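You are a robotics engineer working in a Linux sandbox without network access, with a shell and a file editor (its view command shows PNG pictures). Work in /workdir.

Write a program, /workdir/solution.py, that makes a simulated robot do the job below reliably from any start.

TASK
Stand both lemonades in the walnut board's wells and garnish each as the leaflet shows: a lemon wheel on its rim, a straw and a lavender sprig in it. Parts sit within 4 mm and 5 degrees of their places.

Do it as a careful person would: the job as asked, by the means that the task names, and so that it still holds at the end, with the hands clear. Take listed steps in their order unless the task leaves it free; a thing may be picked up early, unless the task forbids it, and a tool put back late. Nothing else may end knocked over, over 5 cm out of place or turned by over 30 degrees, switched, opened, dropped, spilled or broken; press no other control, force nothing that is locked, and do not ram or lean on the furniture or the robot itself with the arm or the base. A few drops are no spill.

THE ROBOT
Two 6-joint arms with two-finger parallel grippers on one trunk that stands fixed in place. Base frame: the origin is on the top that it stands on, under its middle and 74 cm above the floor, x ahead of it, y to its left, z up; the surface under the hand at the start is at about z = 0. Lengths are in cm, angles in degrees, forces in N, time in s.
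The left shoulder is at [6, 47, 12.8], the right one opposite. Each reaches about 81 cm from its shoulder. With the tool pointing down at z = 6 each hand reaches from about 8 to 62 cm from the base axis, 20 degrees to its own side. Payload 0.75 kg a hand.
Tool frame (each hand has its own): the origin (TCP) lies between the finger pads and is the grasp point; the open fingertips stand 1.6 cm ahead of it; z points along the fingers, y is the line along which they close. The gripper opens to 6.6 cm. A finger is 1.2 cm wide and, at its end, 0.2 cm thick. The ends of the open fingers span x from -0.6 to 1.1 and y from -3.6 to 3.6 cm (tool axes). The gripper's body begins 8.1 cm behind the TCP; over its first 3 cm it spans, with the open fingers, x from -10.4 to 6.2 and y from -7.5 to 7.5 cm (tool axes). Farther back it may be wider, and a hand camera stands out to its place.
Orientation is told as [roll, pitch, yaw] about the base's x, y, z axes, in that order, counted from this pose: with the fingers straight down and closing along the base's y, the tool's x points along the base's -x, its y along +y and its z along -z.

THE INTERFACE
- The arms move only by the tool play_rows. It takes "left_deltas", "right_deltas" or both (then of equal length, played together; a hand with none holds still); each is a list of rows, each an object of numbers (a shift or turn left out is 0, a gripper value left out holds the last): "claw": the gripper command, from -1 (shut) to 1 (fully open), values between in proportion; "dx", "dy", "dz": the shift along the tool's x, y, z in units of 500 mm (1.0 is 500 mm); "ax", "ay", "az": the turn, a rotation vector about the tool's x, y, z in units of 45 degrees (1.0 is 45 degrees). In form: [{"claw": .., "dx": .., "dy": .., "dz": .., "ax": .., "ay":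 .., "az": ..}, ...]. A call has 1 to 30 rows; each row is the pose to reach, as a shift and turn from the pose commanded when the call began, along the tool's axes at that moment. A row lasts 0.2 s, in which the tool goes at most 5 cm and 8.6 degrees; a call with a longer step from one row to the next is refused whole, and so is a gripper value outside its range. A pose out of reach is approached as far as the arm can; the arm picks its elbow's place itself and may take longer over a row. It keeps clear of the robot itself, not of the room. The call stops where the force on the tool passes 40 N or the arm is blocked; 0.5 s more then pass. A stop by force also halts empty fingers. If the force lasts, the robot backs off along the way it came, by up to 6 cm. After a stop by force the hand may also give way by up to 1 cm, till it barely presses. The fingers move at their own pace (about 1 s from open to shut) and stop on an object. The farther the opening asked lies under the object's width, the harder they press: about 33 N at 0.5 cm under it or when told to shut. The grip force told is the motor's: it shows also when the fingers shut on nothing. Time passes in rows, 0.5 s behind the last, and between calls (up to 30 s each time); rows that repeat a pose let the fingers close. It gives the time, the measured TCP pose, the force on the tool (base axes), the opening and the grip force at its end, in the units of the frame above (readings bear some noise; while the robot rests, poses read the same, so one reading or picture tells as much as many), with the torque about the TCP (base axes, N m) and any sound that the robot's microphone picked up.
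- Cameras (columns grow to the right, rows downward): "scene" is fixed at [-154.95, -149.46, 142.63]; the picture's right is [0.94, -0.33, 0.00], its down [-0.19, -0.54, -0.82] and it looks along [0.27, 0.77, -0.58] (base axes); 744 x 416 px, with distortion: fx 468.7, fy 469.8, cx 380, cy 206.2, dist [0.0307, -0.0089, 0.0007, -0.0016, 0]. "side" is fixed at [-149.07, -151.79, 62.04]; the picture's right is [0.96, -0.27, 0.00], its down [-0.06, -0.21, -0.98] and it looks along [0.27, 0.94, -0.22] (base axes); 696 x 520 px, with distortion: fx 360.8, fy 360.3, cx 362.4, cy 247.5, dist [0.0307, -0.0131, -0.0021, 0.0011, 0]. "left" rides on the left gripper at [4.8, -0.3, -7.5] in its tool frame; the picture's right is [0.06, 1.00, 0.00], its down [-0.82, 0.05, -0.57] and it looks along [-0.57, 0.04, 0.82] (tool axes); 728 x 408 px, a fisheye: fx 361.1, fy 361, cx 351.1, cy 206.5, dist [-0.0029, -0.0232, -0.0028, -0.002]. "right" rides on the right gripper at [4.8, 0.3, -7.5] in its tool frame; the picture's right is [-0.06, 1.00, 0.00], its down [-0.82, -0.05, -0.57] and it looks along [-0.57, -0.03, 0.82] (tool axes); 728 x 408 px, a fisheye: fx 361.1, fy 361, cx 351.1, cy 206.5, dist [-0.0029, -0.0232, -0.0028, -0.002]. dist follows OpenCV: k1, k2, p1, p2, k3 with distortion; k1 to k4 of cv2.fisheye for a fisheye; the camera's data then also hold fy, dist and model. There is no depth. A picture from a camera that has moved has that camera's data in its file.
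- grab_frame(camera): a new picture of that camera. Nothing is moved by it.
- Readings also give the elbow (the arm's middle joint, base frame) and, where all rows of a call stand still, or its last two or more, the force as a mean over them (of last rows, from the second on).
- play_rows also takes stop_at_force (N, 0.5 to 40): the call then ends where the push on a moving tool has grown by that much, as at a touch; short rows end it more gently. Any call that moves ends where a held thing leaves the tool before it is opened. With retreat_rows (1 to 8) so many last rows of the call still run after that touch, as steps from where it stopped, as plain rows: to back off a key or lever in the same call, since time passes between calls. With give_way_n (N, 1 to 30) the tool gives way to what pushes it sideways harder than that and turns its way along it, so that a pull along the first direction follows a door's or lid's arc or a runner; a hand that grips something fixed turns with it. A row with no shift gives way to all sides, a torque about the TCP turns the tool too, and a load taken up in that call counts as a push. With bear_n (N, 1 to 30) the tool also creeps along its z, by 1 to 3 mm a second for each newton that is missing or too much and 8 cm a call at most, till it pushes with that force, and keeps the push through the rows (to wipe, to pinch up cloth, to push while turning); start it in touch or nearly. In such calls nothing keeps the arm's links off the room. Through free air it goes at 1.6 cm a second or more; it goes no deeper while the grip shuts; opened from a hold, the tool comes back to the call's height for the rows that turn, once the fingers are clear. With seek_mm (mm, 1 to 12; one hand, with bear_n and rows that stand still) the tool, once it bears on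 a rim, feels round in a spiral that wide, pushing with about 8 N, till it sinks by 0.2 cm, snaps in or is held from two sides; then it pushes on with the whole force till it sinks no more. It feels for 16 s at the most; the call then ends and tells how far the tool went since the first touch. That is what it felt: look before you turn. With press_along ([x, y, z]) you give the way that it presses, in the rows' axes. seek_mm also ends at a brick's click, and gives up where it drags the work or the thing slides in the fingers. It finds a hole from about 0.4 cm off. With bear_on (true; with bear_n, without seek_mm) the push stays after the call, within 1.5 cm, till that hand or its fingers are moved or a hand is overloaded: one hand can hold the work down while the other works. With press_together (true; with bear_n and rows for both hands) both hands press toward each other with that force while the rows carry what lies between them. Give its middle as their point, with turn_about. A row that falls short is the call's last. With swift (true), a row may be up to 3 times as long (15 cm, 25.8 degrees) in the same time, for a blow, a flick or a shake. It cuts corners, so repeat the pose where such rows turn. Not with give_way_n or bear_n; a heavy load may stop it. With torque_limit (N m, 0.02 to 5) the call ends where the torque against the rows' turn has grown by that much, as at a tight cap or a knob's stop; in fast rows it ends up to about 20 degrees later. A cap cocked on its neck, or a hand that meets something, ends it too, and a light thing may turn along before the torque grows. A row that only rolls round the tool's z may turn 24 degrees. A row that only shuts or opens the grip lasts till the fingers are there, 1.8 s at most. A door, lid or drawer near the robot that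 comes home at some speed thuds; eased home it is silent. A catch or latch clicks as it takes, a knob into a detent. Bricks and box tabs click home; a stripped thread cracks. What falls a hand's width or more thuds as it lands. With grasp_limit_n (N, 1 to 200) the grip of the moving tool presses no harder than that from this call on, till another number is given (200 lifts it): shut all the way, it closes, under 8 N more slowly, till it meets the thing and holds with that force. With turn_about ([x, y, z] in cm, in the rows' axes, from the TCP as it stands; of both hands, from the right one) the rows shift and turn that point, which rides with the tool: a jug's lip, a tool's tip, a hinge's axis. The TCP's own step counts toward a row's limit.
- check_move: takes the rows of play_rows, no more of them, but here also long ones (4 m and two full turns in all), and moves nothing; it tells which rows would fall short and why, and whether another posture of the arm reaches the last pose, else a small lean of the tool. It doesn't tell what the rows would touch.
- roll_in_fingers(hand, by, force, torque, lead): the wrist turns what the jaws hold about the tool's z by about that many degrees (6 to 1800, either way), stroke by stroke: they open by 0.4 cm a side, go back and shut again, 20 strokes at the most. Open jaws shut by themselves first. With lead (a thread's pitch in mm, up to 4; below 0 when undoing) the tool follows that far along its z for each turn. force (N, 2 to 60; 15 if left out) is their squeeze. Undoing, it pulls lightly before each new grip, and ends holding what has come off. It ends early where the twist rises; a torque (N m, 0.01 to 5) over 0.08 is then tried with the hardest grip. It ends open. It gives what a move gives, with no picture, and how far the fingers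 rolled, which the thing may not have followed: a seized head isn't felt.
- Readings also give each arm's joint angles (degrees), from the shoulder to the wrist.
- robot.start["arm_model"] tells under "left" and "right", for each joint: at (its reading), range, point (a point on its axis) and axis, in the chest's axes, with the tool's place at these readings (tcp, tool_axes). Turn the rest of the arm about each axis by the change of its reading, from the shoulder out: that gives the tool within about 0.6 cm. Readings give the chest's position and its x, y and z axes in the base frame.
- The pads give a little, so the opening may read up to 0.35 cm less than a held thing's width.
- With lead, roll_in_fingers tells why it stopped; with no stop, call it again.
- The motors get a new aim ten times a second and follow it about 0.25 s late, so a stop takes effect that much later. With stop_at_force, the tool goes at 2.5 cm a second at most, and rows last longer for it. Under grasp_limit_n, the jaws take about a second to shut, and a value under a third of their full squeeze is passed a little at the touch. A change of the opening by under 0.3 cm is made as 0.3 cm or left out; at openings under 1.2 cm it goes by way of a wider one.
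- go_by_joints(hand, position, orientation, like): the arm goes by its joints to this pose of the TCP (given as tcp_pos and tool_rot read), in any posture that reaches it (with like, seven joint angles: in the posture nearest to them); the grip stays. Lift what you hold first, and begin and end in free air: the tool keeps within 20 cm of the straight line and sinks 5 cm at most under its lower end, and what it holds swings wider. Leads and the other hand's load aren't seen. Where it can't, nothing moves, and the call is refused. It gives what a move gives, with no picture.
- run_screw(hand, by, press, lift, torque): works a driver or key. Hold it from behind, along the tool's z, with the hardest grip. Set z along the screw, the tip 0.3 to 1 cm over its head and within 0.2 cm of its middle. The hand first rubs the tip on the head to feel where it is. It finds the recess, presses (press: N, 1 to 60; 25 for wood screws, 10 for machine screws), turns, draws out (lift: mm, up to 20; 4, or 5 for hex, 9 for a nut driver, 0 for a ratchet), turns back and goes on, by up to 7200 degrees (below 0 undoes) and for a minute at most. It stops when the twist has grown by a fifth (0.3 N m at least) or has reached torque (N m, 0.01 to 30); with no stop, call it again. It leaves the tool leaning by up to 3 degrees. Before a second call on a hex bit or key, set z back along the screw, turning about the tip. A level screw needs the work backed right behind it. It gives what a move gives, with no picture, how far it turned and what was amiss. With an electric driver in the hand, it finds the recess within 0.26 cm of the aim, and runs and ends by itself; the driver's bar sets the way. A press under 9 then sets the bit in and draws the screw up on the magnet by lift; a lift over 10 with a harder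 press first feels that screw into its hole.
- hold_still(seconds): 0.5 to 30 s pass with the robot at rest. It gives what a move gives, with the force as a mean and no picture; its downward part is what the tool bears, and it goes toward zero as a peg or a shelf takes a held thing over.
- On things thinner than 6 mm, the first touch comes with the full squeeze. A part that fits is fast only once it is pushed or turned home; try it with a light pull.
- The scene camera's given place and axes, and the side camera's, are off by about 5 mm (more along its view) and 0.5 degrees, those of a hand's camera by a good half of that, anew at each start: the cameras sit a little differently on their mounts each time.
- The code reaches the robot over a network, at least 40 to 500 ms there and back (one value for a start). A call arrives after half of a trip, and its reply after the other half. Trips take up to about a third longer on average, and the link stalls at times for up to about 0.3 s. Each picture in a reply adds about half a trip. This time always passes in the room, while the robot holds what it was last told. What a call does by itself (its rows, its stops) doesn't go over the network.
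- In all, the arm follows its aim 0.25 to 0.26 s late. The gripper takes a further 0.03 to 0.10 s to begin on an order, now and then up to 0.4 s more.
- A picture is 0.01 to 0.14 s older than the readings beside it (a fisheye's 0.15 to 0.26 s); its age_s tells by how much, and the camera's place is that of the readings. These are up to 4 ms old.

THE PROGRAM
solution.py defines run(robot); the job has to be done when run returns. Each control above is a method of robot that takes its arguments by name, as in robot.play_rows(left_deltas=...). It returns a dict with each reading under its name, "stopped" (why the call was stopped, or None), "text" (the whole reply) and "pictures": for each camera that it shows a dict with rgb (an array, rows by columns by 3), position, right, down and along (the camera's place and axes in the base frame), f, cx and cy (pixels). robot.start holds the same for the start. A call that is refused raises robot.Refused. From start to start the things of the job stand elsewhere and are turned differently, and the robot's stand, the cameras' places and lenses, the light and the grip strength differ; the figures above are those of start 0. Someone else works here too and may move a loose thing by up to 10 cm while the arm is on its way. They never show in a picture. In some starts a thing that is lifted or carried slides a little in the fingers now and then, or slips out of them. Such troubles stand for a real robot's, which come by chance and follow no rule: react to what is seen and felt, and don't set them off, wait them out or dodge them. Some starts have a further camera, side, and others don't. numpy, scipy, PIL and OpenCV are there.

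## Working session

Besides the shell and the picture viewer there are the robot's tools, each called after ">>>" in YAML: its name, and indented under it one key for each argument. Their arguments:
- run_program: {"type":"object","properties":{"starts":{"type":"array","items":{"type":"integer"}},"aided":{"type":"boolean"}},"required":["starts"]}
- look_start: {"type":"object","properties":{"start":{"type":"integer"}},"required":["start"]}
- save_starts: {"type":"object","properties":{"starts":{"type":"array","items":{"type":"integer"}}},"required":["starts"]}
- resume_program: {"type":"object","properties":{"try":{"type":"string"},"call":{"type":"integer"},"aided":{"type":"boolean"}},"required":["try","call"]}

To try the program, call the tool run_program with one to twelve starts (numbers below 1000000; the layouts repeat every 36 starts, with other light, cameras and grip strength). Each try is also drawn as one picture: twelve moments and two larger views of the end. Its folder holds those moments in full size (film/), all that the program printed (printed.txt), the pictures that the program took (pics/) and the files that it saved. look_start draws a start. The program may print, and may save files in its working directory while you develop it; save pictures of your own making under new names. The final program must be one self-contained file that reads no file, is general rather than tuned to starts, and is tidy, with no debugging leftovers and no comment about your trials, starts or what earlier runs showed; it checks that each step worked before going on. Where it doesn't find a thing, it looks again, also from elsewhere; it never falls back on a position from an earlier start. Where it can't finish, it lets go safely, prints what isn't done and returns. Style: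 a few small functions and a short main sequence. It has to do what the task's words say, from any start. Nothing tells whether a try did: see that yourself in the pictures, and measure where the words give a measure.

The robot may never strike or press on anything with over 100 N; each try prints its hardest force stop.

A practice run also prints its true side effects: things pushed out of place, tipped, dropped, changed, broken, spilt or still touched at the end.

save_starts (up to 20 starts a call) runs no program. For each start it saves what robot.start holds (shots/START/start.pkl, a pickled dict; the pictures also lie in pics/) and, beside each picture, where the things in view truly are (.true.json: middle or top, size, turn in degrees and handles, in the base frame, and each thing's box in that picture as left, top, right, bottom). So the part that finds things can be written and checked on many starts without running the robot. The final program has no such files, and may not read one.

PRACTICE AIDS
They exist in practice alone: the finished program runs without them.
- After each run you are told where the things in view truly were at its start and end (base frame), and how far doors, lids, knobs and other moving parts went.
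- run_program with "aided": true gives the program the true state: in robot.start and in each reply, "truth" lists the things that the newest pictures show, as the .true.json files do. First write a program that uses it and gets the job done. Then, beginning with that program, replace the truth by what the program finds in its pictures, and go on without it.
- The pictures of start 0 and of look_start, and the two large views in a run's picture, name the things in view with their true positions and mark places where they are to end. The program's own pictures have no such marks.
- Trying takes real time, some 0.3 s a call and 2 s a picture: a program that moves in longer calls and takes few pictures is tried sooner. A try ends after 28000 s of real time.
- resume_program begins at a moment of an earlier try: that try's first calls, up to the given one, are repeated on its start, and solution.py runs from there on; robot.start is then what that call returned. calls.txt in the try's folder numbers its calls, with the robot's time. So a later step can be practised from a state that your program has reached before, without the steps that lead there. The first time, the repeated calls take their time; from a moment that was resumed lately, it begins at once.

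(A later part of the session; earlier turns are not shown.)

```bash
cd /workdir; cat src/z_main.py src/g_steps.py
```

```text
# ---------------------------------------------------------------- the job

# In the leaflet's order; each arm serves the well that is farther from it first.
PARTS = [(Glass, RIGHT_WELL), (Glass, LEFT_WELL), (Wheel, LEFT_WELL), (Wheel, RIGHT_WELL),
         (Straw, LEFT_WELL), (Straw, RIGHT_WELL), (Sprig, RIGHT_WELL), (Sprig, LEFT_WELL)]
PATIENCE = 9  # setbacks after which a part is left as it is


def advance(cell, kind, well):
    """Take the next step toward having one part in its place. Only a sprig may wait in a hand meanwhile."""
    holder = next((arm for arm in cell.arms.values() if type(arm.held) is kind), None)
    loaded = [arm for arm in cell.arms.values() if arm.held]
    if (kind, well) in cell.placed and (kind, well) not in cell.verdicts:
        inspect(cell, well)
    elif holder and (kind, well) not in cell.placed:
        place(cell, holder, well)
    elif holder or any(type(arm.held) is not Sprig for arm in loaded):
        put_back(cell, holder or next(arm for arm in loaded if type(arm.held) is not Sprig))
    elif kind is Straw and (Sprig, well) in cell.placed and not loaded:
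        pick(cell, Sprig, well)
    else:
        pick(cell, kind, well)


def recover(cell, kind, trouble):
    """Find out how things stand after a step has failed."""
    if isinstance(trouble, Slipped):
        arm, thing = trouble.arm, trouble.thing
        arm.grip(OPEN)
        arm.move(backed(arm.pose, 6), step=0.8)
        if not cell.note(thing):
            search(cell, type(thing))
    elif isinstance(trouble, Missing):
        search(cell, kind)


def open_parts(cell):
    """The parts that are not known to be in place and can still be worked on."""
    return [(kind, well) for kind, well in PARTS if not cell.verdicts.get((kind, well))
            and cell.setbacks[kind, well] < PATIENCE and (kind is Glass or cell.verdicts.get((Glass, well)))]


def attempt(step, *arguments):
    """Take a step; gives what went wrong, if anything did."""
    try:
        step(*arguments)
    except Trouble as trouble:
        print(trouble)
        return trouble


def assemble(cell):
    while open_parts(cell):
        kind, well = open_parts(cell)[0]
        trouble = attempt(advance, cell, kind, well)
        if trouble:
            cell.setbacks[kind, well] += 1
            attempt(recover, cell, kind, trouble)


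def review(cell):
    """Check all the garnish and mend what is amiss, until a round has needed no mending."""
    setbacks = None
    while setbacks != cell.setbacks:
        setbacks = cell.setbacks.copy()
        for kind, well in cell.sound(Wheel, Straw, Sprig):
            cell.disturb(well, [kind])
        assemble(cell)


def run(robot):
    cell = Cell(robot)
    for arm in cell.arms.values():
        attempt(arm.move, shifted(arm.pose, 6 * arm.homeward + (30.5 - arm.pose[2]) * Z))
    if any(attempt(get_ready, cell) is None for _ in range(3)):
        assemble(cell)
        review(cell)
    for arm in cell.arms.values():
        if arm.held:
            attempt(put_back, cell, arm)
        attempt(cell.park, arm)
    for kind, well in PARTS:
        if not cell.verdicts.get((kind, well)):
            print(f"Not done: {name_of(kind, well)} is not seen in its place.")


# ---------------------------------------------------------------- measuring from near by

WATCHING = spread(0.35, 0.6)  # a view that the things in it correct
FAR = 1.5, 0.8, 0.4, 0.15, 0.08  # reaches for a thing that may be well off its pose


def look_at(cell, arm, things, count=2, keep_off=()):
    """Pictures of some things, from near by and from directions that differ; the newest first.

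    Each has as its companion a picture by the other hand.
    """
    marks = [thing.place(thing.marks()) for thing in things]
    obstacles = cell.obstacles(arm) + list(keep_off)
    poses, eyes, seen = vantages(arm, np.vstack(marks), (16, 36), obstacles, cell.screens(arm))
    shares = [part.mean(1) + 0.03 for part in np.split(seen, np.cumsum([len(points) for points in marks])[:-1], 1)]
    sights = eyes - np.vstack(marks).mean(0)
    worth = np.prod(shares, 0) / np.linalg.norm(sights, axis=1) / (1 + ((angle_between(sights, Z) - 62) / 30) ** 2)
    level = unit(sights * [1, 1, 0])
    apart = np.abs(np.cross(level[:, None], level)[..., 2])
    gain, chosen, views = np.max(worth * apart / (150 + effort(poses[:, None], poses)), 1), [], []
    for _ in range(count):
        chosen.append(travel_to_best(arm, poses, worth * gain / (150 + effort(arm.pose, poses)), obstacles))
        gain = apart[chosen].min(0)
        views.insert(0, arm.look())
        if cell.other(arm).held:
            views[0].companion = cell.other(arm).look()
    return views


def sight(views, thing, prior):
    """Measure a thing as the newest view has it, which comes first."""
    fit = measure(views, [thing], [FIXED] + [STRAY] * (len(views) - 1) + [prior], FAR)
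    if quality(fit) < 0.17 or quality(fit, views=0) < 0.12:
        raise Missing(f"the {thing.NAME} is not where it was")
    return fit.things[0]


def compare(cell, well, views, guesses, prior):
    """Measure a thing, from the best of some guesses, together with the board and what else is in place at a well."""
    keys = [key for key in cell.sound(*KINDS) if key[1] == well]
    others, watching = [cell.board] + [cell.placed[key] for key in keys], [WATCHING] * len(views)
    spreads = [FIXED] + [spread((0.2, 0.2, 0.05), 1.0 * (kind is Wheel)) for kind, _ in keys]
    if len(guesses) > 1:
        near = measure(views, others, watching + spreads).views
        fits = [measure(near, [guess], [FIXED] * len(views) + [prior], (1.2, 0.6, 0.3, 0.15)) for guess in guesses]
        guesses = max(fits, key=quality).things
    fits = [measure(views, guesses + others, watching + [prior] + spreads, reaches) for reaches in (FAR, FAR[2:])]
    fit = max(fits, key=lambda fit: fit.hits.sum())
    if quality(fit, 1) < 0.1 and quality(fit, min(len(others), 2)) < 0.15:
        raise Missing("the board is not where it was")
    if quality(fit) < 0.14:
        raise Trouble(f"the {guesses[0].NAME} is not clearly seen at its place")
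    cell.placed.update((key, thing) for key, thing in zip(keys, fit.things[2:]) if key[0] is not Wheel)
    return fit.things[0]


def drift(held, height, before, after):
    """How far a stick has moved at some height, across the fingers and along itself, between two pictures by that hand."""
    cells = grid((-1.5, -2), (1.5, 2), 0.01)
    points = held.place(height * Z) + cells[..., :1] * Y + cells[..., 1:] * held.R[:, 2]
    old, new = (view.at(held.HUE, view.pixels(view.tool[0] + points @ view.tool[1].T)) for view in (before, after))
    match = cv2.matchTemplate(np.float32(new), np.float32(old[40:-40, 80:-80]), cv2.TM_CCOEFF_NORMED)
    return (np.array(np.unravel_index(np.argmax(match), match.shape)) - (40, 80)) / 100


def crept(held, before, after):
    """How a stick sits in the fingers in one picture by that hand, given how it sits in another.

    It may slide along itself and swing about the grip. A swing toward the camera shows as a drift down its lower part.
    """
    top, low = (drift(held, height, before, after) for height in held.WATCHED)
    if max(abs(top[0]), abs(low[0])) > 0.08:
        raise Trouble(f"the {held.NAME} has turned in the fingers")
    aside, up = (low - top) * (np.abs(low - top) > held.BLUR)
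    ray, axis = held.place(held.WATCHED[1] * Z) - (before.p - before.tool[0]) @ before.tool[1], held.R[:, 2]
    swung = np.cross(aside * Y - up * ray / (ray @ axis), axis) / (held.GRIP - held.WATCHED[1])
    return held.moved(np.r_[top[1] * axis, np.degrees(swung)])


def plumb(cell, views, stick):
    """Measure a stick in the other hand finely. The straws that stand already show what is upright."""
    own, count, straws = views[0].companion, len(views), cell.sound(Straw)
    held = stick.seen_from(*own.tool)
    for view in views:
        then = crept(held, own, view.companion).carried(*view.companion.tool)
        view.lag = np.r_[then.p - stick.p, turned_by(then.R @ stick.R.T)]
    spreads = [spread(0.2, 1)] + [spread((0.2, 0.2, 0.1), 0)] * len(straws)
    things = [stick.bare(), *straws.values(), cell.board]
    fit = measure(views, things, [WATCHING] * count + spreads + [FIXED], (0.6, 0.4, 0.25, 0.12))
    fit = measure(fit.views, fit.things[:-1], [spread(0.1, 0.3)] * count + spreads, (0.3, 0.15, 0.08, 0.05))
    if np.sqrt(np.diag(fit.covariance)[6 * count + 3:][:2]).max() > 0.35:
        raise Trouble(f"the {stick.NAME} is not clearly seen beside its glass")
    cell.placed.update(zip(straws, fit.things[1:]))
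    return type(stick)(fit.things[0].p, fit.things[0].R)


def in_place(cell, thing, well):
    """Whether a measured thing is in its place. One that passed before the next part came gets the benefit of the doubt."""
    seat, middle = cell.seat(type(thing), well), thing.marks().mean(0)
    angle, doubt = angle_between(thing.R[:, 2], Z), 1
    if isinstance(thing, Wheel):
        twist = wrap(bearing(thing.R[:, 0]) - bearing(seat.R[:, 0]), 0, 180)
        angle = np.hypot(angle, 0.6 * twist)  # pictures tell a twist only roughly
        doubt = 1.5 if (Straw, well) in cell.placed else 1
    elif isinstance(thing, Straw) and angle < 2.5:
        doubt = 1.35 if (Sprig, well) in cell.placed else 1
    return angle < 4.8 and np.linalg.norm((thing.place(middle) - seat.place(middle)) @ seat.R / thing.LEEWAY) < doubt


def inspect(cell, well):
    """Measure the parts at a well that have no verdict, and give them one; a bad one only after a second look."""
    kinds = [kind for kind in KINDS if (kind, well) in cell.placed and (kind, well) not in cell.verdicts]
    glass, views = cell.placed[Glass, well], []
    arm = max(cell.arms.values(), key=lambda arm: (not arm.held, np.linalg.norm(arm.tool[0] - glass.p)))
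    toppled = [np.array([[*glass.p[:2], 4, 14, 18], [*glass.p[:2], 6.5, 18, 25]])] if (Straw, well) in cell.placed else []
    for _ in range(2):
        things = [cell.board if Glass in kinds else glass] + [cell.placed[kind, well] for kind in kinds]
        views = look_at(cell, arm, things, 3, toppled) + (views or [cell.other(arm).look()])
        for kind, thing in zip(kinds, things[1:]):
            thing = cell.placed[kind, well] = compare(cell, well, views, [thing] + thing.slumped(glass), kind.LOOSE)
            cell.verdicts[kind, well] = in_place(cell, thing, well)
            if cell.verdicts[kind, well] and kind is not Wheel:
                seat, middle = cell.seat(kind, well), thing.marks().mean(0)
                off = (thing.place(middle) - seat.place(middle)) * [1, 1, 0]
                cell.placed[kind, well] = kind(seat.p + off, swing(thing.R[:, 2], seat.R[:, 2]) @ thing.R)
        kinds = [kind for kind in kinds if not cell.verdicts[kind, well]]
        if not kinds:
            return
    print(*(f"{name_of(kind, well)} is not in its place" for kind in kinds), sep="\n")


# ---------------------------------------------------------------- taking and setting things

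PINCH = np.array([0.35, 0, 1.05])  # where the fingers hold a thing, in tool axes


def hand_pose(arm, held, p, R):
    """The tool's pose at which a held thing has its grip point at p and the axes R."""
    axes = R @ held.R.T
    return pose_of(arm.hand, p - axes @ held.p, axes)


def stances(arm, held, thing, spins, way, obstacles, whim, costs=0):
    """From which sides the open hand can have hold of a thing, also at some shifts from there. A whim varies the choice.

    Gives a few that differ, the best first: how badly each goes, and the thing turned to suit.
    How near the hand may come to the first obstacle, the robot's own body, is left to the robot.
    """
    R = thing.R @ about(Z, spins)
    poses = hand_pose(arm, held, thing.p, R)
    sweep = np.array([backed(poses, back) for back in (0, 2, 5, 9)] +
                     [shifted(poses, by * [1, 1, share]) for by in way for share in (0.3, 0.6, 1)])
    clear, room = clearance(arm, sweep, obstacles, thing.WIDE).min(0), joint_room(arm, sweep).min(0)
    cost = costs + np.sum(np.maximum(3 - clear, 0) ** 2, -1) + 0.02 * np.maximum(15 - room, 0) ** 2
    cost += 1e-4 * np.sum(arm.joints(poses)[:, 3::2] ** 2, -1) + min(whim, 2) * RANDOM.random(len(cost))
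    score = (clear[:, 1:].min(-1) > 0) * (room > 1) / (1 + cost)
    best = [int(i) for _, _, i in peaks(score, np.c_[heading(spins)[:, :2], range(len(R))], 3, 0.5)]
    return [(cost[i], type(thing)(thing.p, R[i])) for i in best]


def settings(cell, arm, held, well, obstacles, whim=0):
    """The stances for setting a held thing at a well."""
    seat, way = cell.seat(type(held), well), cell.offset(well, held.STAGES)
    return stances(arm, held, seat, held.SIDES, way, obstacles, whim, held.COSTS)


def grasps_for(cell, arm, thing, well, obstacles):
    """Grasps for both taking a thing and setting it, the best first.

    Each has the thing turned to suit, and the thing in tool axes before (met) and after (held) the pads have righted it.
    """
    kind, grasps = type(thing), []
    way, whim = cell.way_out(thing, well), cell.setbacks[kind, well]
    for pitch in kind.PITCHES:
        held = kind(PINCH, axes_of(np.array([0, 0, 0, 0, pitch, 0.0])).T)
        for (second, _), tilt in product(settings(cell, arm, held, well, obstacles)[:1], kind.TILTS):
            met = kind(PINCH, held.R @ about(X, tilt))
            for first, turned in stances(arm, met, thing, kind.SPINS, way, obstacles, whim, kind.HARMS):
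                cost = first + second + 0.05 * abs(pitch - kind.PITCHES[0]) + 0.15 * abs(tilt)
                grasps.append(SimpleNamespace(cost=cost, turned=turned, met=met, held=held))
    return sorted(grasps, key=lambda grasp: grasp.cost)


def close_in(arm, met, thing, views, prior):
    """Bring the open fingers round a thing, measuring it anew on the way, and grip it."""
    for back in (4.5, 2, 0):
        views = [arm.look()] + views
        thing = sight(views, thing, prior)
        goal = backed(hand_pose(arm, met, thing.p, thing.R), back)
        arm.settle(goal, 0.25 if back else 0.1, tries=4)
        if np.linalg.norm(arm.tool[0] - goal[:3]) > 0.6:
            raise Trouble(f"something keeps the fingers from the {thing.NAME}")
    arm.grip(thing.GAP, thing.GAP, force=thing.FORCE)
    if arm.squeeze < 1.2 or not 0.15 < arm.gap < thing.GAP + 0.95:
        raise Missing(f"the fingers have missed the {thing.NAME}")
    return thing


def take(cell, arm, known, well, prior):
    """Look at a thing, grip it so that it can be set at a well, and lift it."""
    arm.grip(OPEN)
    views = look_at(cell, arm, [known])
    thing = sight(views, known, prior)
    arm.grip(thing.WIDE)
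    grasps, lift = grasps_for(cell, arm, thing, well, cell.obstacles(arm, known)), cell.way_out(thing, well)[-1]
    poses = [hand_pose(arm, grasp.met, thing.p, grasp.turned.R) for grasp in grasps]
    ways = [[backed(pose, 9), *shifted(np.array([backed(pose, 9), pose, shifted(pose, lift)]), SIDE[arm.hand] * Y)]
            for pose in poses]
    grasp, start = grasps[travel(arm, ways, cell.obstacles(arm))], arm.pose
    arm.spin = grasp.turned.R.T @ thing.R
    try:
        thing = close_in(arm, grasp.met, grasp.turned, views, prior)
    except Trouble:
        arm.grip(thing.WIDE)
        arm.move(start, step=1)
        raise
    way = [shifted(arm.pose, by) for by in cell.way_out(thing, well)]
    cell.forget(known)
    arm.held, arm.origin = grasp.held, (way[-1], arm.pose)
    arm.move(*way, step=0.6)


def pick(cell, kind, well):
    """Take a thing for a well: the one that is there already, with either hand, else the handiest one in stock."""
    if (kind, well) in cell.placed:
        options = [(arm, cell.placed[kind, well]) for arm in cell.arms.values() if not arm.held]
        prior = kind.LOOSE
        cell.setbacks[kind, well] += 1
        cell.verdicts.pop((kind, well), None)
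        cell.disturb(well)
    else:
        options = [(cell.arms[kind.HAND], thing) for thing in cell.stock if type(thing) is kind]
        prior = kind.SPREAD
    if not options:
        raise Missing(f"no {kind.NAME} is to be seen")
    for arm, _ in options:
        cell.park(cell.other(arm))
    grasps = [grasps_for(cell, arm, thing, well, cell.obstacles(arm, thing)) for arm, thing in options]
    costs = [each[0].cost if each else np.inf for each in grasps]
    take(cell, *options[np.argmin(costs)], well, prior)


def let_go(cell, arm):
    """Open the fingers little by little, and draw them back."""
    thing, arm.held = arm.held.carried(*arm.tool), None
    cell.note(type(thing)(thing.p, thing.R @ arm.spin))
    arm.grip(*(arm.gap + 0.42 * np.arange(1, 4)), thing.WIDE)
    arm.move(backed(arm.pose, 8), step=0.8)
    arm.grip(OPEN)


def put_back(cell, arm):
    """Return a held thing to where it was taken from."""
    travel(arm, arm.origin[:1], cell.obstacles(arm))
    arm.settle(arm.origin[0])
    arm.move(arm.origin[1], step=0.4)
    let_go(cell, arm)


def watch(cell, arm, well, goal):
    """Measure how a glass or wheel sits in the fingers, against its place, with pictures by both hands."""
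    thing = arm.held.carried(*arm.tool)
    way = np.vstack([np.linspace(arm.pose, goal, 4), [backed(goal, 8)]])
    base = cell.board if isinstance(thing, Glass) else cell.placed[Glass, well]
    views = look_at(cell, cell.other(arm), [thing, base], 2, [as_obstacle(*arm.balls(way, OPEN))])
    guesses = [arm.held.slid(-down).carried(*arm.tool) for down in thing.SLIDES]
    thing = compare(cell, well, views + [views[0].companion], guesses, thing.HELD)
    arm.held = thing.seen_from(*arm.tool)
    return thing


def fit_in(cell, arm, well, pose_at):
    """Lower a glass into its well, or a wheel onto its rim, stage by stage."""
    kind = type(arm.held)
    if kind is Wheel:
        arm.grip(kind.GAP, kind.GAP, force=kind.FIRM)
    for stage in kind.STAGES[:-1]:
        arm.settle(pose_at(stage))
        watch(cell, arm, well, pose_at(0 * Z))
        arm.settle(pose_at(stage), 0.07)
    arm.settle(pose_at(kind.STAGES[-1]), 0.1, tries=3, step=0.5)
    arm.move(pose_at(kind.DROP * Z), step=0.15)
    if not in_place(cell, watch(cell, arm, well, pose_at(0 * Z)), well):
        raise Trouble(f"the {kind.NAME} did not go into its place")


def risk_of(cell, arm, well):
    """Above 1, the held stick may not stay in its place if it is let go now."""
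    stick, seat, ends = arm.held.carried(*arm.tool), cell.seat(type(arm.held), well), np.outer([0, Straw.LENGTH], Z)
    return stick.risk(*(stick.place(ends) - seat.place(ends) - stick.DROP * Z) @ seat.R)


def track(arm, before):
    """Allow for how the held stick has crept since a picture by that hand. Gives the picture to go by from now on."""
    after = arm.look()
    held = crept(arm.held, before, after)
    if np.abs(held.place(0 * Z) - arm.held.place(0 * Z)).max() < 0.05:
        return before
    arm.held = held
    return after


def reckon(arm, head, foot):
    """Take the held sprig's head and foot to be off by so much."""
    change = np.r_[head, np.degrees(np.cross(Z, head - foot) / Sprig.GRIP)]
    arm.held = arm.held.carried(*arm.tool).moved(change).seen_from(*arm.tool)


def stays(arm, seat):
    """Ease the fingers off a sprig, and tell whether to leave it so.

    If its head follows one of them, its foot is off the other way. It is then gripped again, unless it has slid
    toward the fingertips, which would wedge it against the straw.
    """
    held, across, jaws, arm.held = arm.held, seat.R[:, 0], arm.tool[1][:, 1], None
    arm.grip(1.35)
    before = arm.look()
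    arm.grip(1.75, 1.75)
    after = arm.look()
    moved = drift(held, held.GRIP - 2.2, before, after)[0] + (after.tool[0] - before.tool[0]) @ jaws
    slid, sunk = moved / (across @ jaws), (seat.p - held.carried(*arm.tool).p) * Z
    arm.held = held
    if abs(moved) < 0.08 or slid * across @ arm.tool[1][:, 2] > 0.04:
        return True
    arm.grip(held.GAP, held.GAP, force=held.FORCE)
    reckon(arm, sunk + slid * across - moved * jaws, sunk - 0.2 * np.sign(slid) * across)
    return False


def measure_held(cell, arm, well):
    """Measure a stick beside its glass, where all of it shows. Gives a picture of how it then sits in the fingers."""
    neighbours = [thing for (_, at), thing in cell.sound(Glass, Straw).items() if at == well]
    views = look_at(cell, cell.other(arm), [arm.held.carried(*arm.tool).bare(), *neighbours], 6)
    stick = compare(cell, well, views + [views[0].companion], [arm.held.carried(*arm.tool)], arm.held.HELD)
    arm.held = plumb(cell, views, stick).seen_from(*arm.tool)
    cell.park(cell.other(arm))
    return views[0].companion


def stand_in(cell, arm, well, pose_at):
    """Hold a stick just above its glass's bottom. A sprig is set to err toward the side where it can be caught."""
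    kind, (_, beside, high, over, low) = type(arm.held), arm.held.STAGES
    arm.settle(pose_at(beside), 0.2)
    before, seat = measure_held(cell, arm, well), cell.seat(kind, well)
    if kind is Sprig:
        wedging = seat.R[:, 0] * np.clip(4 * seat.R[:, 0] @ arm.tool[1][:, 2], -1, 1)
        reckon(arm, 0.06 * wedging, -0.11 * wedging)
    arm.move(pose_at(high), step=1.2)
    arm.settle(pose_at(over), 0.15, tries=3)
    arm.settle(pose_at(low), 0.15, tries=2, step=0.6)
    for tries in range(40):
        goal = pose_at(kind.DROP * Z)
        arm.move(run_up(arm, pose_at(low), goal, cell.obstacles(arm)), goal, step=0.7)
        if risk_of(cell, arm, well) < 1 + tries / 40:
            before = track(arm, before)
            if risk_of(cell, arm, well) < 1.4 + tries / 40:
                if kind is Straw or stays(arm, seat):
                    return
                before = arm.look()
    raise Trouble(f"the arm does not come to rest with the {kind.NAME} at its place")


def place(cell, arm, well):
    """Bring the held thing to its place and let go of it there; if that goes amiss, lift it clear again."""
    def pose_at(stage, turned=None):
        seat, R = cell.seat(kind, well), (turned or chosen).R
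        return hand_pose(arm, arm.held, seat.p + cell.offset(well, stage), swing(R[:, 2], seat.R[:, 2]) @ R)

    kind = type(arm.held)
    cell.park(cell.other(arm))
    obstacles = cell.obstacles(arm)
    sides = settings(cell, arm, arm.held, well, obstacles, cell.setbacks[kind, well])
    _, chosen = sides[travel(arm, [[pose_at(stage, turned) for stage in kind.STAGES] for _, turned in sides], obstacles)]
    clear = pose_at(kind.STAGES[:, 2].max() * Z)[2]
    try:
        (stand_in if issubclass(kind, Stick) else fit_in)(cell, arm, well, pose_at)
    except Slipped:
        raise
    except Trouble:
        cell.disturb(well)
        aside = shifted(arm.pose, cell.offset(well, kind.STAGES[-1]))
        arm.move(aside, np.r_[aside[:2], max(clear, aside[2]), aside[3:]], step=0.6)
        raise
    let_go(cell, arm)
```

```bash
cd /workdir; cat src/f_cell.py src/e_plan.py
```

```text
# ---------------------------------------------------------------- the work place

LEFT_WELL, RIGHT_WELL = 0, 1
REGIONS = {"left": ((-14, -12), (46, 48)), "right": ((-14, -48), (48, 12))}  # where each hand's things may stand


def name_of(kind, well):
    return f"the {('left', 'right')[well]} {kind.NAME}"


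class Cell:
    """Both arms and all that is known about the things on the table."""

    def __init__(self, robot):
        self.arms = {hand: Arm(robot, hand) for hand in SIDE}
        self.board, self.stock, self.stands = None, [], []
        self.placed, self.verdicts, self.setbacks = {}, {}, Counter()  # by kind and well

    def other(self, arm):
        return next(other for other in self.arms.values() if other is not arm)

    def screens(self, arm, *ignored):
        """What may stand in the line of sight of an arm's camera."""
        other, things = self.other(arm), [self.board, *self.stock, *self.placed.values()]
        balls = [other.balls(other.pose)] + [thing.balls() for thing in things if thing and thing not in ignored]
        return [MAST, *self.stands, *(as_obstacle(*each) for each in balls)]

    def obstacles(self, arm, *ignored):
        return [ARM_BASES, TABLE, LEAFLET_ZONE, *self.screens(arm, *ignored)]

    def park(self, arm):
        """Take a hand up and to its own side."""
        side = SIDE[arm.hand]
        x, y, yaw, pitch = (27, 25, -40, arm.upright_pitch) if arm.held else (19, 38, -50, 10)
        goals = [np.array([x, y * side, z, yaw * side, pitch, 0.0]) for z in (33, 38)]
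        if effort(arm.pose, goals[0]) > 2:
            travel(arm, goals, self.obstacles(arm))

    def rise(self, arm):
        """Take a hand straight up over all things, as far as that goes."""
        goals = [shifted(arm.pose, max(33 - arm.pose[2], 0) * (Z + share * arm.homeward)) for share in (0, 0.3, 0.6)]
        try:
            travel(arm, [goal for goal in goals if joint_room(arm, goal) > 0], self.obstacles(arm))
        except Trouble:
            self.park(arm)

    def sound(self, *kinds):
        """The parts of some kinds that are known to be in place, by kind and well."""
        return {key: self.placed[key] for key in product(kinds, (LEFT_WELL, RIGHT_WELL)) if self.verdicts.get(key)}

    def disturb(self, well, kinds=(Straw, Sprig)):
        """Work at a glass may have upset its garnish."""
        for kind in kinds:
            self.verdicts.pop((kind, well), None)

    def forget(self, thing):
        self.stock = [other for other in self.stock if other is not thing]
        self.placed = {key: other for key, other in self.placed.items() if other is not thing}

    def note(self, thing):
        """Remember a thing that has left the fingers. Tells if that was at a place of its kind."""
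        kind = type(thing)
        for well in (LEFT_WELL, RIGHT_WELL):
            if (kind, well) not in self.placed and (kind is Glass or (Glass, well) in self.placed):
                seat = self.seat(kind, well)
                off = thing.place(0 * Z) - seat.place(0 * Z)
                if np.hypot(*off[:2]) < 2.5:
                    self.placed[kind, well] = thing if off[2] < 0.5 else thing.moved(np.r_[-off[2] * Z, 0, 0, 0])
                    self.disturb(well)
                    return True
        self.stock.append(thing)
        return False

    def offset(self, well, parts):
        """A shift given as (outward, back, up) at a well."""
        return (np.array(parts) * [np.sign(Board.WELLS[well, 0]), -1, 1]) @ self.board.R.T

    def way_out(self, thing, well):
        """Shifts that lift a thing for a well clear of where it is. A stick that leans by the wheel is eased off it."""
        axis = thing.R[:, 2]
        if (type(thing), well) not in self.placed:
            return [thing.LIFT * axis]
        outward, back = self.offset(well, [X, Y]) @ (thing.p - self.placed[Glass, well].p)
        aside = self.offset(well, (-0.6, 0.5 * np.sign(back), 0)) * (isinstance(thing, Stick) and outward > 1)
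        return [aside + 2.5 * axis, aside + thing.STAGES[:, 2].max() * axis]

    def seat(self, kind, well):
        """A thing of a kind in its place. A stick is to suit both the well and the glass, which has some play in it."""
        middle = self.board.place(Board.WELLS[well])
        if kind is not Glass:
            middle += (self.placed[Glass, well].place(0 * Z) - middle) * (1 if kind is Wheel else 0.5)
        foot, R = np.r_[middle[:2], Board.FLOOR] + self.offset(well, kind.SEAT), self.board.R
        if kind is Sprig:
            straw = self.placed[Straw, well] if self.verdicts.get((Straw, well)) else self.seat(Straw, well)
            top, back = straw.place(Straw.LENGTH * Z), self.offset(well, Y)
            foot = foot - max(Sprig.SPAN - (top - foot) @ back, 0) * back
            reach = top - foot
            R = swing(Z, unit(reach - Sprig.TOUCH * unit(reach * [1, 1, 0]))) @ about(Z, bearing(reach) + 90)
        return kind(foot + kind.GRIP * R[:, 2], R)


def first_sighting(cell, arm):
    """Look for the board from one high place after another."""
    side = SIDE[arm.hand]
    for pose in ([19, 26, 31, -88, -5, 0], [24, 22, 30, -80, -8, 0], [15, 24, 31, -95, -5, 0], [16, 34, 34, -85, 0, 0]):
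        travel(arm, [np.array(pose, float) * [1, side, 1, side, 1, 1]], cell.obstacles(arm) + [UNSURVEYED])
        view = arm.look()
        sighting = sight_board(view, spot_board(view))
        if sighting:
            return view, sighting
    raise Trouble("the board is not to be seen")


def calibrate_arm(cell, arm, sightings, count=9):
    """Photograph the board from postures that differ as much as can be, and fit the arm's errors to that."""
    view, sighting = first_sighting(cell, arm)
    views = []
    for _ in range(2 * count):
        views.append(view)
        if sighting:
            sightings.append((arm, view.q, sighting[1]))
            fit_mount(arm, views)
            cell.board = calibrate(list(cell.arms.values()), sightings, cell.board or sighting[0])
        if sum(owner is arm for owner, _, _ in sightings) >= count:
            return views
        obstacles = cell.obstacles(arm) + [UNSURVEYED]
        poses, _, seen = vantages(arm, cell.board.place(Board.MARKS), (36, 52), obstacles, cell.screens(arm))
        novelty = np.linalg.norm((arm.joints(poses)[:, None] - [v.q for v in views]) * [2, 1.5, 1, 1, 1, 0.4], axis=-1)
        travel_to_best(arm, poses, novelty.min(1) - 0.3 * effort(arm.pose, poses) + 100 * seen.sum(1), obstacles)
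        view = arm.look()
        sighting = sight_board(view, [cell.board] + spot_board(view, 1))
    raise Trouble("the board was seen too seldom to calibrate the arm")


def get_ready(cell):
    """Calibrate both arms and find the things."""
    for arm in cell.arms.values():
        cell.park(arm)
    sightings, taken = [], []
    for arm in cell.arms.values():
        taken += [(arm, view) for view in calibrate_arm(cell, arm, sightings)]
        cell.park(arm)
    views = [arm.view_of(view.picture, view.q, view.gap) for arm, view in taken]
    for arm in cell.arms.values():
        survey(cell, arm, views)
        cell.park(arm)


def look_round(cell, arm, views):
    """Take a picture, from above all things, of that part of the arm's side which the views show least."""
    cells = grid(*REGIONS[arm.hand], 5)[1:-1, 1:-1].reshape(-1, 2)
    points = np.c_[cells, RANDOM.uniform(5, 20, len(cells))]
    count = sum(view.shows(view.pixels(points)) * (np.linalg.norm(points - view.p, axis=1) < 50) for view in views)
    obstacles = cell.obstacles(arm) + [UNSURVEYED]
    poses, eyes, seen = vantages(arm, points, (25, 45), obstacles, [], 8000)
    fresh = np.min([np.linalg.norm(eyes - view.p, axis=1) for view in views] + [np.full(len(eyes), 15)], 0)
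    travel_to_best(arm, poses, (seen / (1 + count) ** 2).sum(1) * fresh / (60 + effort(arm.pose, poses)), obstacles)
    return arm.look()


def find_stock(cell, kind, views):
    """The things of a kind that wait to be placed, as far as the views show them; and whether these are all."""
    known = [thing for thing in cell.placed.values() if type(thing) is kind]
    found = []
    for fit in spot(kind, views, *REGIONS[kind.HAND]):
        thing = fit.things[0]
        if quality(fit) > 0.3 and all(np.linalg.norm((thing.p - other.p)[:2]) > 3 for other in known + found):
            found.append(thing)
    return found[:2 - len(known)], len(known + found) >= 2


def survey(cell, arm, views=()):
    """Find the things on an arm's side, with as many new pictures as it takes."""
    views, kinds = list(views), [kind for kind in KINDS if kind.HAND == arm.hand]
    for count in range(1, 11):
        views.append(look_round(cell, arm, views))
        if count >= 3:
            found, complete = zip(*(find_stock(cell, kind, views) for kind in kinds))
            if all(complete):
                break
    cell.stock = [thing for thing in cell.stock if thing.HAND != arm.hand] + sum(found, [])
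    cell.stands += [thing.stand()[None] for thing in sum(found, [])]


def find_board(cell, arm):
    """Seek the board anew; what is in place on it goes along with it."""
    obstacles, old = cell.obstacles(arm) + [UNSURVEYED], cell.board
    poses, eyes, seen = vantages(arm, old.place(1.5 * Board.MARKS), (36, 52), obstacles, cell.screens(arm))
    travel_to_best(arm, poses, 30 * seen.sum(1) - angle_between(eyes - old.p, Z), obstacles)
    view = arm.look()
    fits = [measure([view], [guess], [STRAY, spread((2, 2, 0), (0, 0, 5))], (2, 1.2, 0.6, 0.3, 0.2))
            for guess in [old] + spot_board(view) if np.linalg.norm(guess.p - old.p) < 13]
    fit = max(fits, key=lambda fit: fit.hits.sum())
    new = Board(fit.things[0].p, about(Z, wrap(bearing(fit.things[0].R[:, 0]), bearing(old.R[:, 0]), 180)))
    moved = np.abs(new.place(Board.WELLS) - old.place(Board.WELLS)).max()
    if fit.hits.sum() > 60 and quality(fit) > 0.35 and moved > 0.7:
        cell.board = new
        cell.placed = {key: thing.seen_from(old.p, old.R).carried(new.p, new.R) for key, thing in cell.placed.items()}


def search(cell, kind):
    """Look again for the board, and for the things on the side of some kind if none is in that hand."""
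    arm = cell.arms[kind.HAND]
    seeker = cell.other(arm) if arm.held else arm
    cell.rise(seeker)
    find_board(cell, seeker)
    if not arm.held:
        survey(cell, arm)


# ---------------------------------------------------------------- planning
# An obstacle is a set of upright cylinders, one a row: [x, y, radius, bottom, top].

TABLE = np.array([[0, 0, 300, -50, 0.0]])
MAST = np.array([[0, 0, 5.2, 0, 12]] + [[2.8 - 0.35 * z, 0, 3.2, z, z + 4] for z in range(12, 70, 4)])
ARM_BASES = np.array([[x, y, radius, 0, top] for x, radius, top in ((6, 8, 17.0), (-7, 8, 9)) for y in (47, -47)])
LEAFLET_ZONE = np.array([[131 + 0.7 * z, 0, 100, 0, z + 3] for z in range(0, 25, 4)])
UNSURVEYED = np.array([[0, 0, 300, 0, 23.0]])
EFFORT = np.array([1, 1, 1, 0.15, 0.15, 0.15])  # weights of a pose's parts in the length of a way
RANDOM = np.random.default_rng(1)


def as_obstacle(centres, radii):
    centres, radii = centres.reshape(-1, 3), np.broadcast_to(radii, centres.shape[:-1]).ravel()
    return np.c_[centres[:, :2], radii, centres[:, 2] - radii, centres[:, 2] + radii]


def distance_to(obstacle, points, far=8.0):
    """How far each point is from an obstacle, up to far; below 0 inside it."""
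    flat, (ox, oy, radius, bottom, top) = points.reshape(-1, 3), obstacle.T
    low, high = np.min([ox - radius, oy - radius, bottom], 1) - far, np.max([ox + radius, oy + radius, top], 1) + far
    near = np.flatnonzero(np.all([(flat[:, i] > low[i]) & (flat[:, i] < high[i]) for i in range(3)], 0))
    x, y, z = flat[near].T.astype(np.float32, order="C")
    least, distances = np.full(len(near), far, np.float32), np.full(len(flat), far, np.float32)
    for ox, oy, radius, bottom, top in obstacle.tolist():
        side, over = np.sqrt((x - ox) ** 2 + (y - oy) ** 2) - radius, np.maximum(bottom - z, z - top)
        corner = np.sqrt(np.maximum(side, 0) ** 2 + np.maximum(over, 0) ** 2)
        least = np.minimum(least, corner + np.minimum(np.maximum(side, over), 0))
    distances[near] = least
    return distances.reshape(points.shape[:-1])


def clearance(arm, poses, obstacles, opened=0):
    """How far the arm stays from each obstacle (last axis) at some poses."""
    centres, radii = arm.balls(poses, opened)
    return np.stack([np.min(distance_to(obstacle, centres) - radii, -1) for obstacle in obstacles], -1)


def joint_room(arm, poses):
    """Degrees to the nearest joint limit, or to having the wrist right over the shoulder."""
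    q = arm.joints(poses)
    lean = q[..., 1] + (q[..., 2] + KINK) / 2
    return np.minimum(np.minimum(q - JOINT_LOW, JOINT_HIGH - q).min(-1), 3 * (lean - 12))


def effort(a, b):
    return np.linalg.norm((a - b) * EFFORT, axis=-1)


def routes(arm, goal, obstacles):
    """Corners of clear ways to the goal, ever more roundabout. A load leans no more on the way than at its ends."""
    start = arm.pose
    ends = clearance(arm, np.array([start, goal]), obstacles)
    room = min(0, *joint_room(arm, np.array([start, goal]))) - 1.5

    def cost(paths, shyness=0.15):
        run = np.pad(np.cumsum(effort(paths[:, 1:], paths[:, :-1]), 1), ((0, 0), (1, 0)))[..., None]
        needed, wished = (np.minimum(ends[0] + k * run, ends[1] + k * (run[:, -1:] - run)) for k in (0.15, shyness))
        clear = clearance(arm, paths, obstacles)
        strain = np.maximum(room - joint_room(arm, paths), 0).max(1)
        strain += np.abs(np.diff(arm.joints(paths), axis=1)).max((1, 2)) > 90
        tight = np.maximum(np.minimum(wished, 3) - clear, 0).max(2)
        safe = (strain == 0) & np.all(clear > np.minimum(needed - 0.25, 1.2), (1, 2))
        return run[:, -1, 0] + 30 * tight.max(1) ** 2 + 60 * np.mean(tight, 1) + 20 * strain + 100 * ~safe, safe

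    price, safe = cost(polyline([start, goal], 1, 3)[None])
    if safe[0] and price[0] < effort(start, goal) + 3:
        yield [goal]
    stray = np.array([6, 6, 5, 25, 10, 8]) * ([1, 1, 1, 1, 0, 0] if arm.held else 1)
    for boldness, shyness in ((1, 0.15), (1.5, 0.4), (2, 0.8)):
        lifted = np.linspace(start, goal, 3) + np.multiply.outer([0, 4, 8, 13, 18], [0, 0, 1, 0, 0, 0])[:, None]
        elite = np.vstack([lifted, np.linspace(start, goal, 5)[None, 1:4]])
        for scale in np.geomspace(boldness, 0.12, 9):
            noise = RANDOM.normal(size=(100, 3, 6)) * (RANDOM.random((100, 3, 1)) < 0.6)
            vias = np.vstack([elite, elite[RANDOM.integers(len(elite), size=100)] + noise * stray * scale])
            corners = np.concatenate([np.tile(start, (len(vias), 1, 1)), vias, np.tile(goal, (len(vias), 1, 1))], 1)
            paths = np.linspace(corners[:, :-1], corners[:, 1:], 8, endpoint=False, axis=2).reshape(len(vias), -1, 6)
            elite = vias[np.argsort(cost(np.concatenate([paths, corners[:, -1:]], 1), shyness)[0])[:10]]
        for vias in elite:
            if cost(polyline([start, *vias, goal], 0.8, 3)[None])[1][0]:
                yield [*vias, goal]
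                break


def travel(arm, goals, obstacles):
    """Go to the first of some goals to which there is a clear way, and tell which it was.

    A goal is a pose, or a pose followed by others that the arm must be able to go on to from there.
    """
    for i, (goal, *beyond) in enumerate(map(np.atleast_2d, goals)):
        for corners in routes(arm, goal, obstacles):
            if arm.can_follow(corners + beyond):
                arm.move(*corners, step=arm.held.PACE if arm.held else 3.0)
                return i
    raise Trouble(f"the {arm.hand} arm has no clear way to where it is needed")


def travel_to_best(arm, poses, scores, obstacles):
    best = np.argsort(-scores)[[rank for rank in (0, 1, 2, 4, 8, 16, 32, 64, 128) if rank < len(scores)]]
    return best[travel(arm, poses[best], obstacles)]


def run_up(arm, near, goal, obstacles):
    """A clear pose about a near one, from which all joints have to slide to the goal, so that none sticks short."""
    poses = near + np.array([[0, 0, up, yaw, 0, 0] for up in (0, 1) for yaw in (-6, -3, 0, 3, 6)])
    sliding = np.min(np.abs(arm.joints(poses) - arm.joints(goal)) / FRICTION, 1)
    tight = np.maximum(1.5 - clearance(arm, poses, obstacles), 0).sum(1) + (joint_room(arm, poses) < 0)
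    return poses[np.argmax(sliding - 10 * tight)]


def vantages(arm, points, distance, obstacles, screens, count=20000):
    """The present pose and random ones, if clear, from which the hand's camera looks toward some points.

    Gives the poses, the camera's places, and which of the points each one shows.
    """
    eye = View(arm.picture, (np.zeros(3), np.eye(3)), arm.true_mount(), arm.gap)
    pitch, sway = (arm.upright_pitch, [175, 12, 12]) if arm.held else (15, [175, 50, 60])
    angles = RANDOM.uniform(-1, 1, (count, 3)) * sway + [-65 * SIDE[arm.hand], pitch, 0]
    rays = eye.rays(RANDOM.uniform([0.25, 0.1], [0.75, 0.8], (count, 2)) * eye.size)
    target = eye.p + rays * RANDOM.uniform(*distance, (count, 1))
    offsets = np.einsum("nij,nj->ni", axes_of(np.pad(angles, ((0, 0), (3, 0)))), target)
    poses = np.vstack([arm.pose, np.c_[points.mean(0) - offsets, angles]])
    poses = poses[joint_room(arm, poses) > 2]
    poses = poses[clearance(arm, poses, obstacles).min(-1) > 2.5]
    pixels = eye.pixels((points - poses[:, None, :3]) @ axes_of(poses))
    seen = eye.holds(pixels, 14) & eye.shows(pixels)
    keep = np.argsort(-seen.sum(1), kind="stable")[:900]
    poses, seen = poses[keep], seen[keep]
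    eyes = poses[:, :3] + axes_of(poses) @ eye.p
    sights = np.linspace(eyes[:, None], points + 4 * unit(eyes[:, None] - points), 16)
    for screen in screens:
        seen &= distance_to(screen, sights, 0.1).min(0) > 0
    if not seen.any():
        raise Trouble(f"the {arm.hand} hand has nowhere to look from")
    return poses, eyes, seen
```

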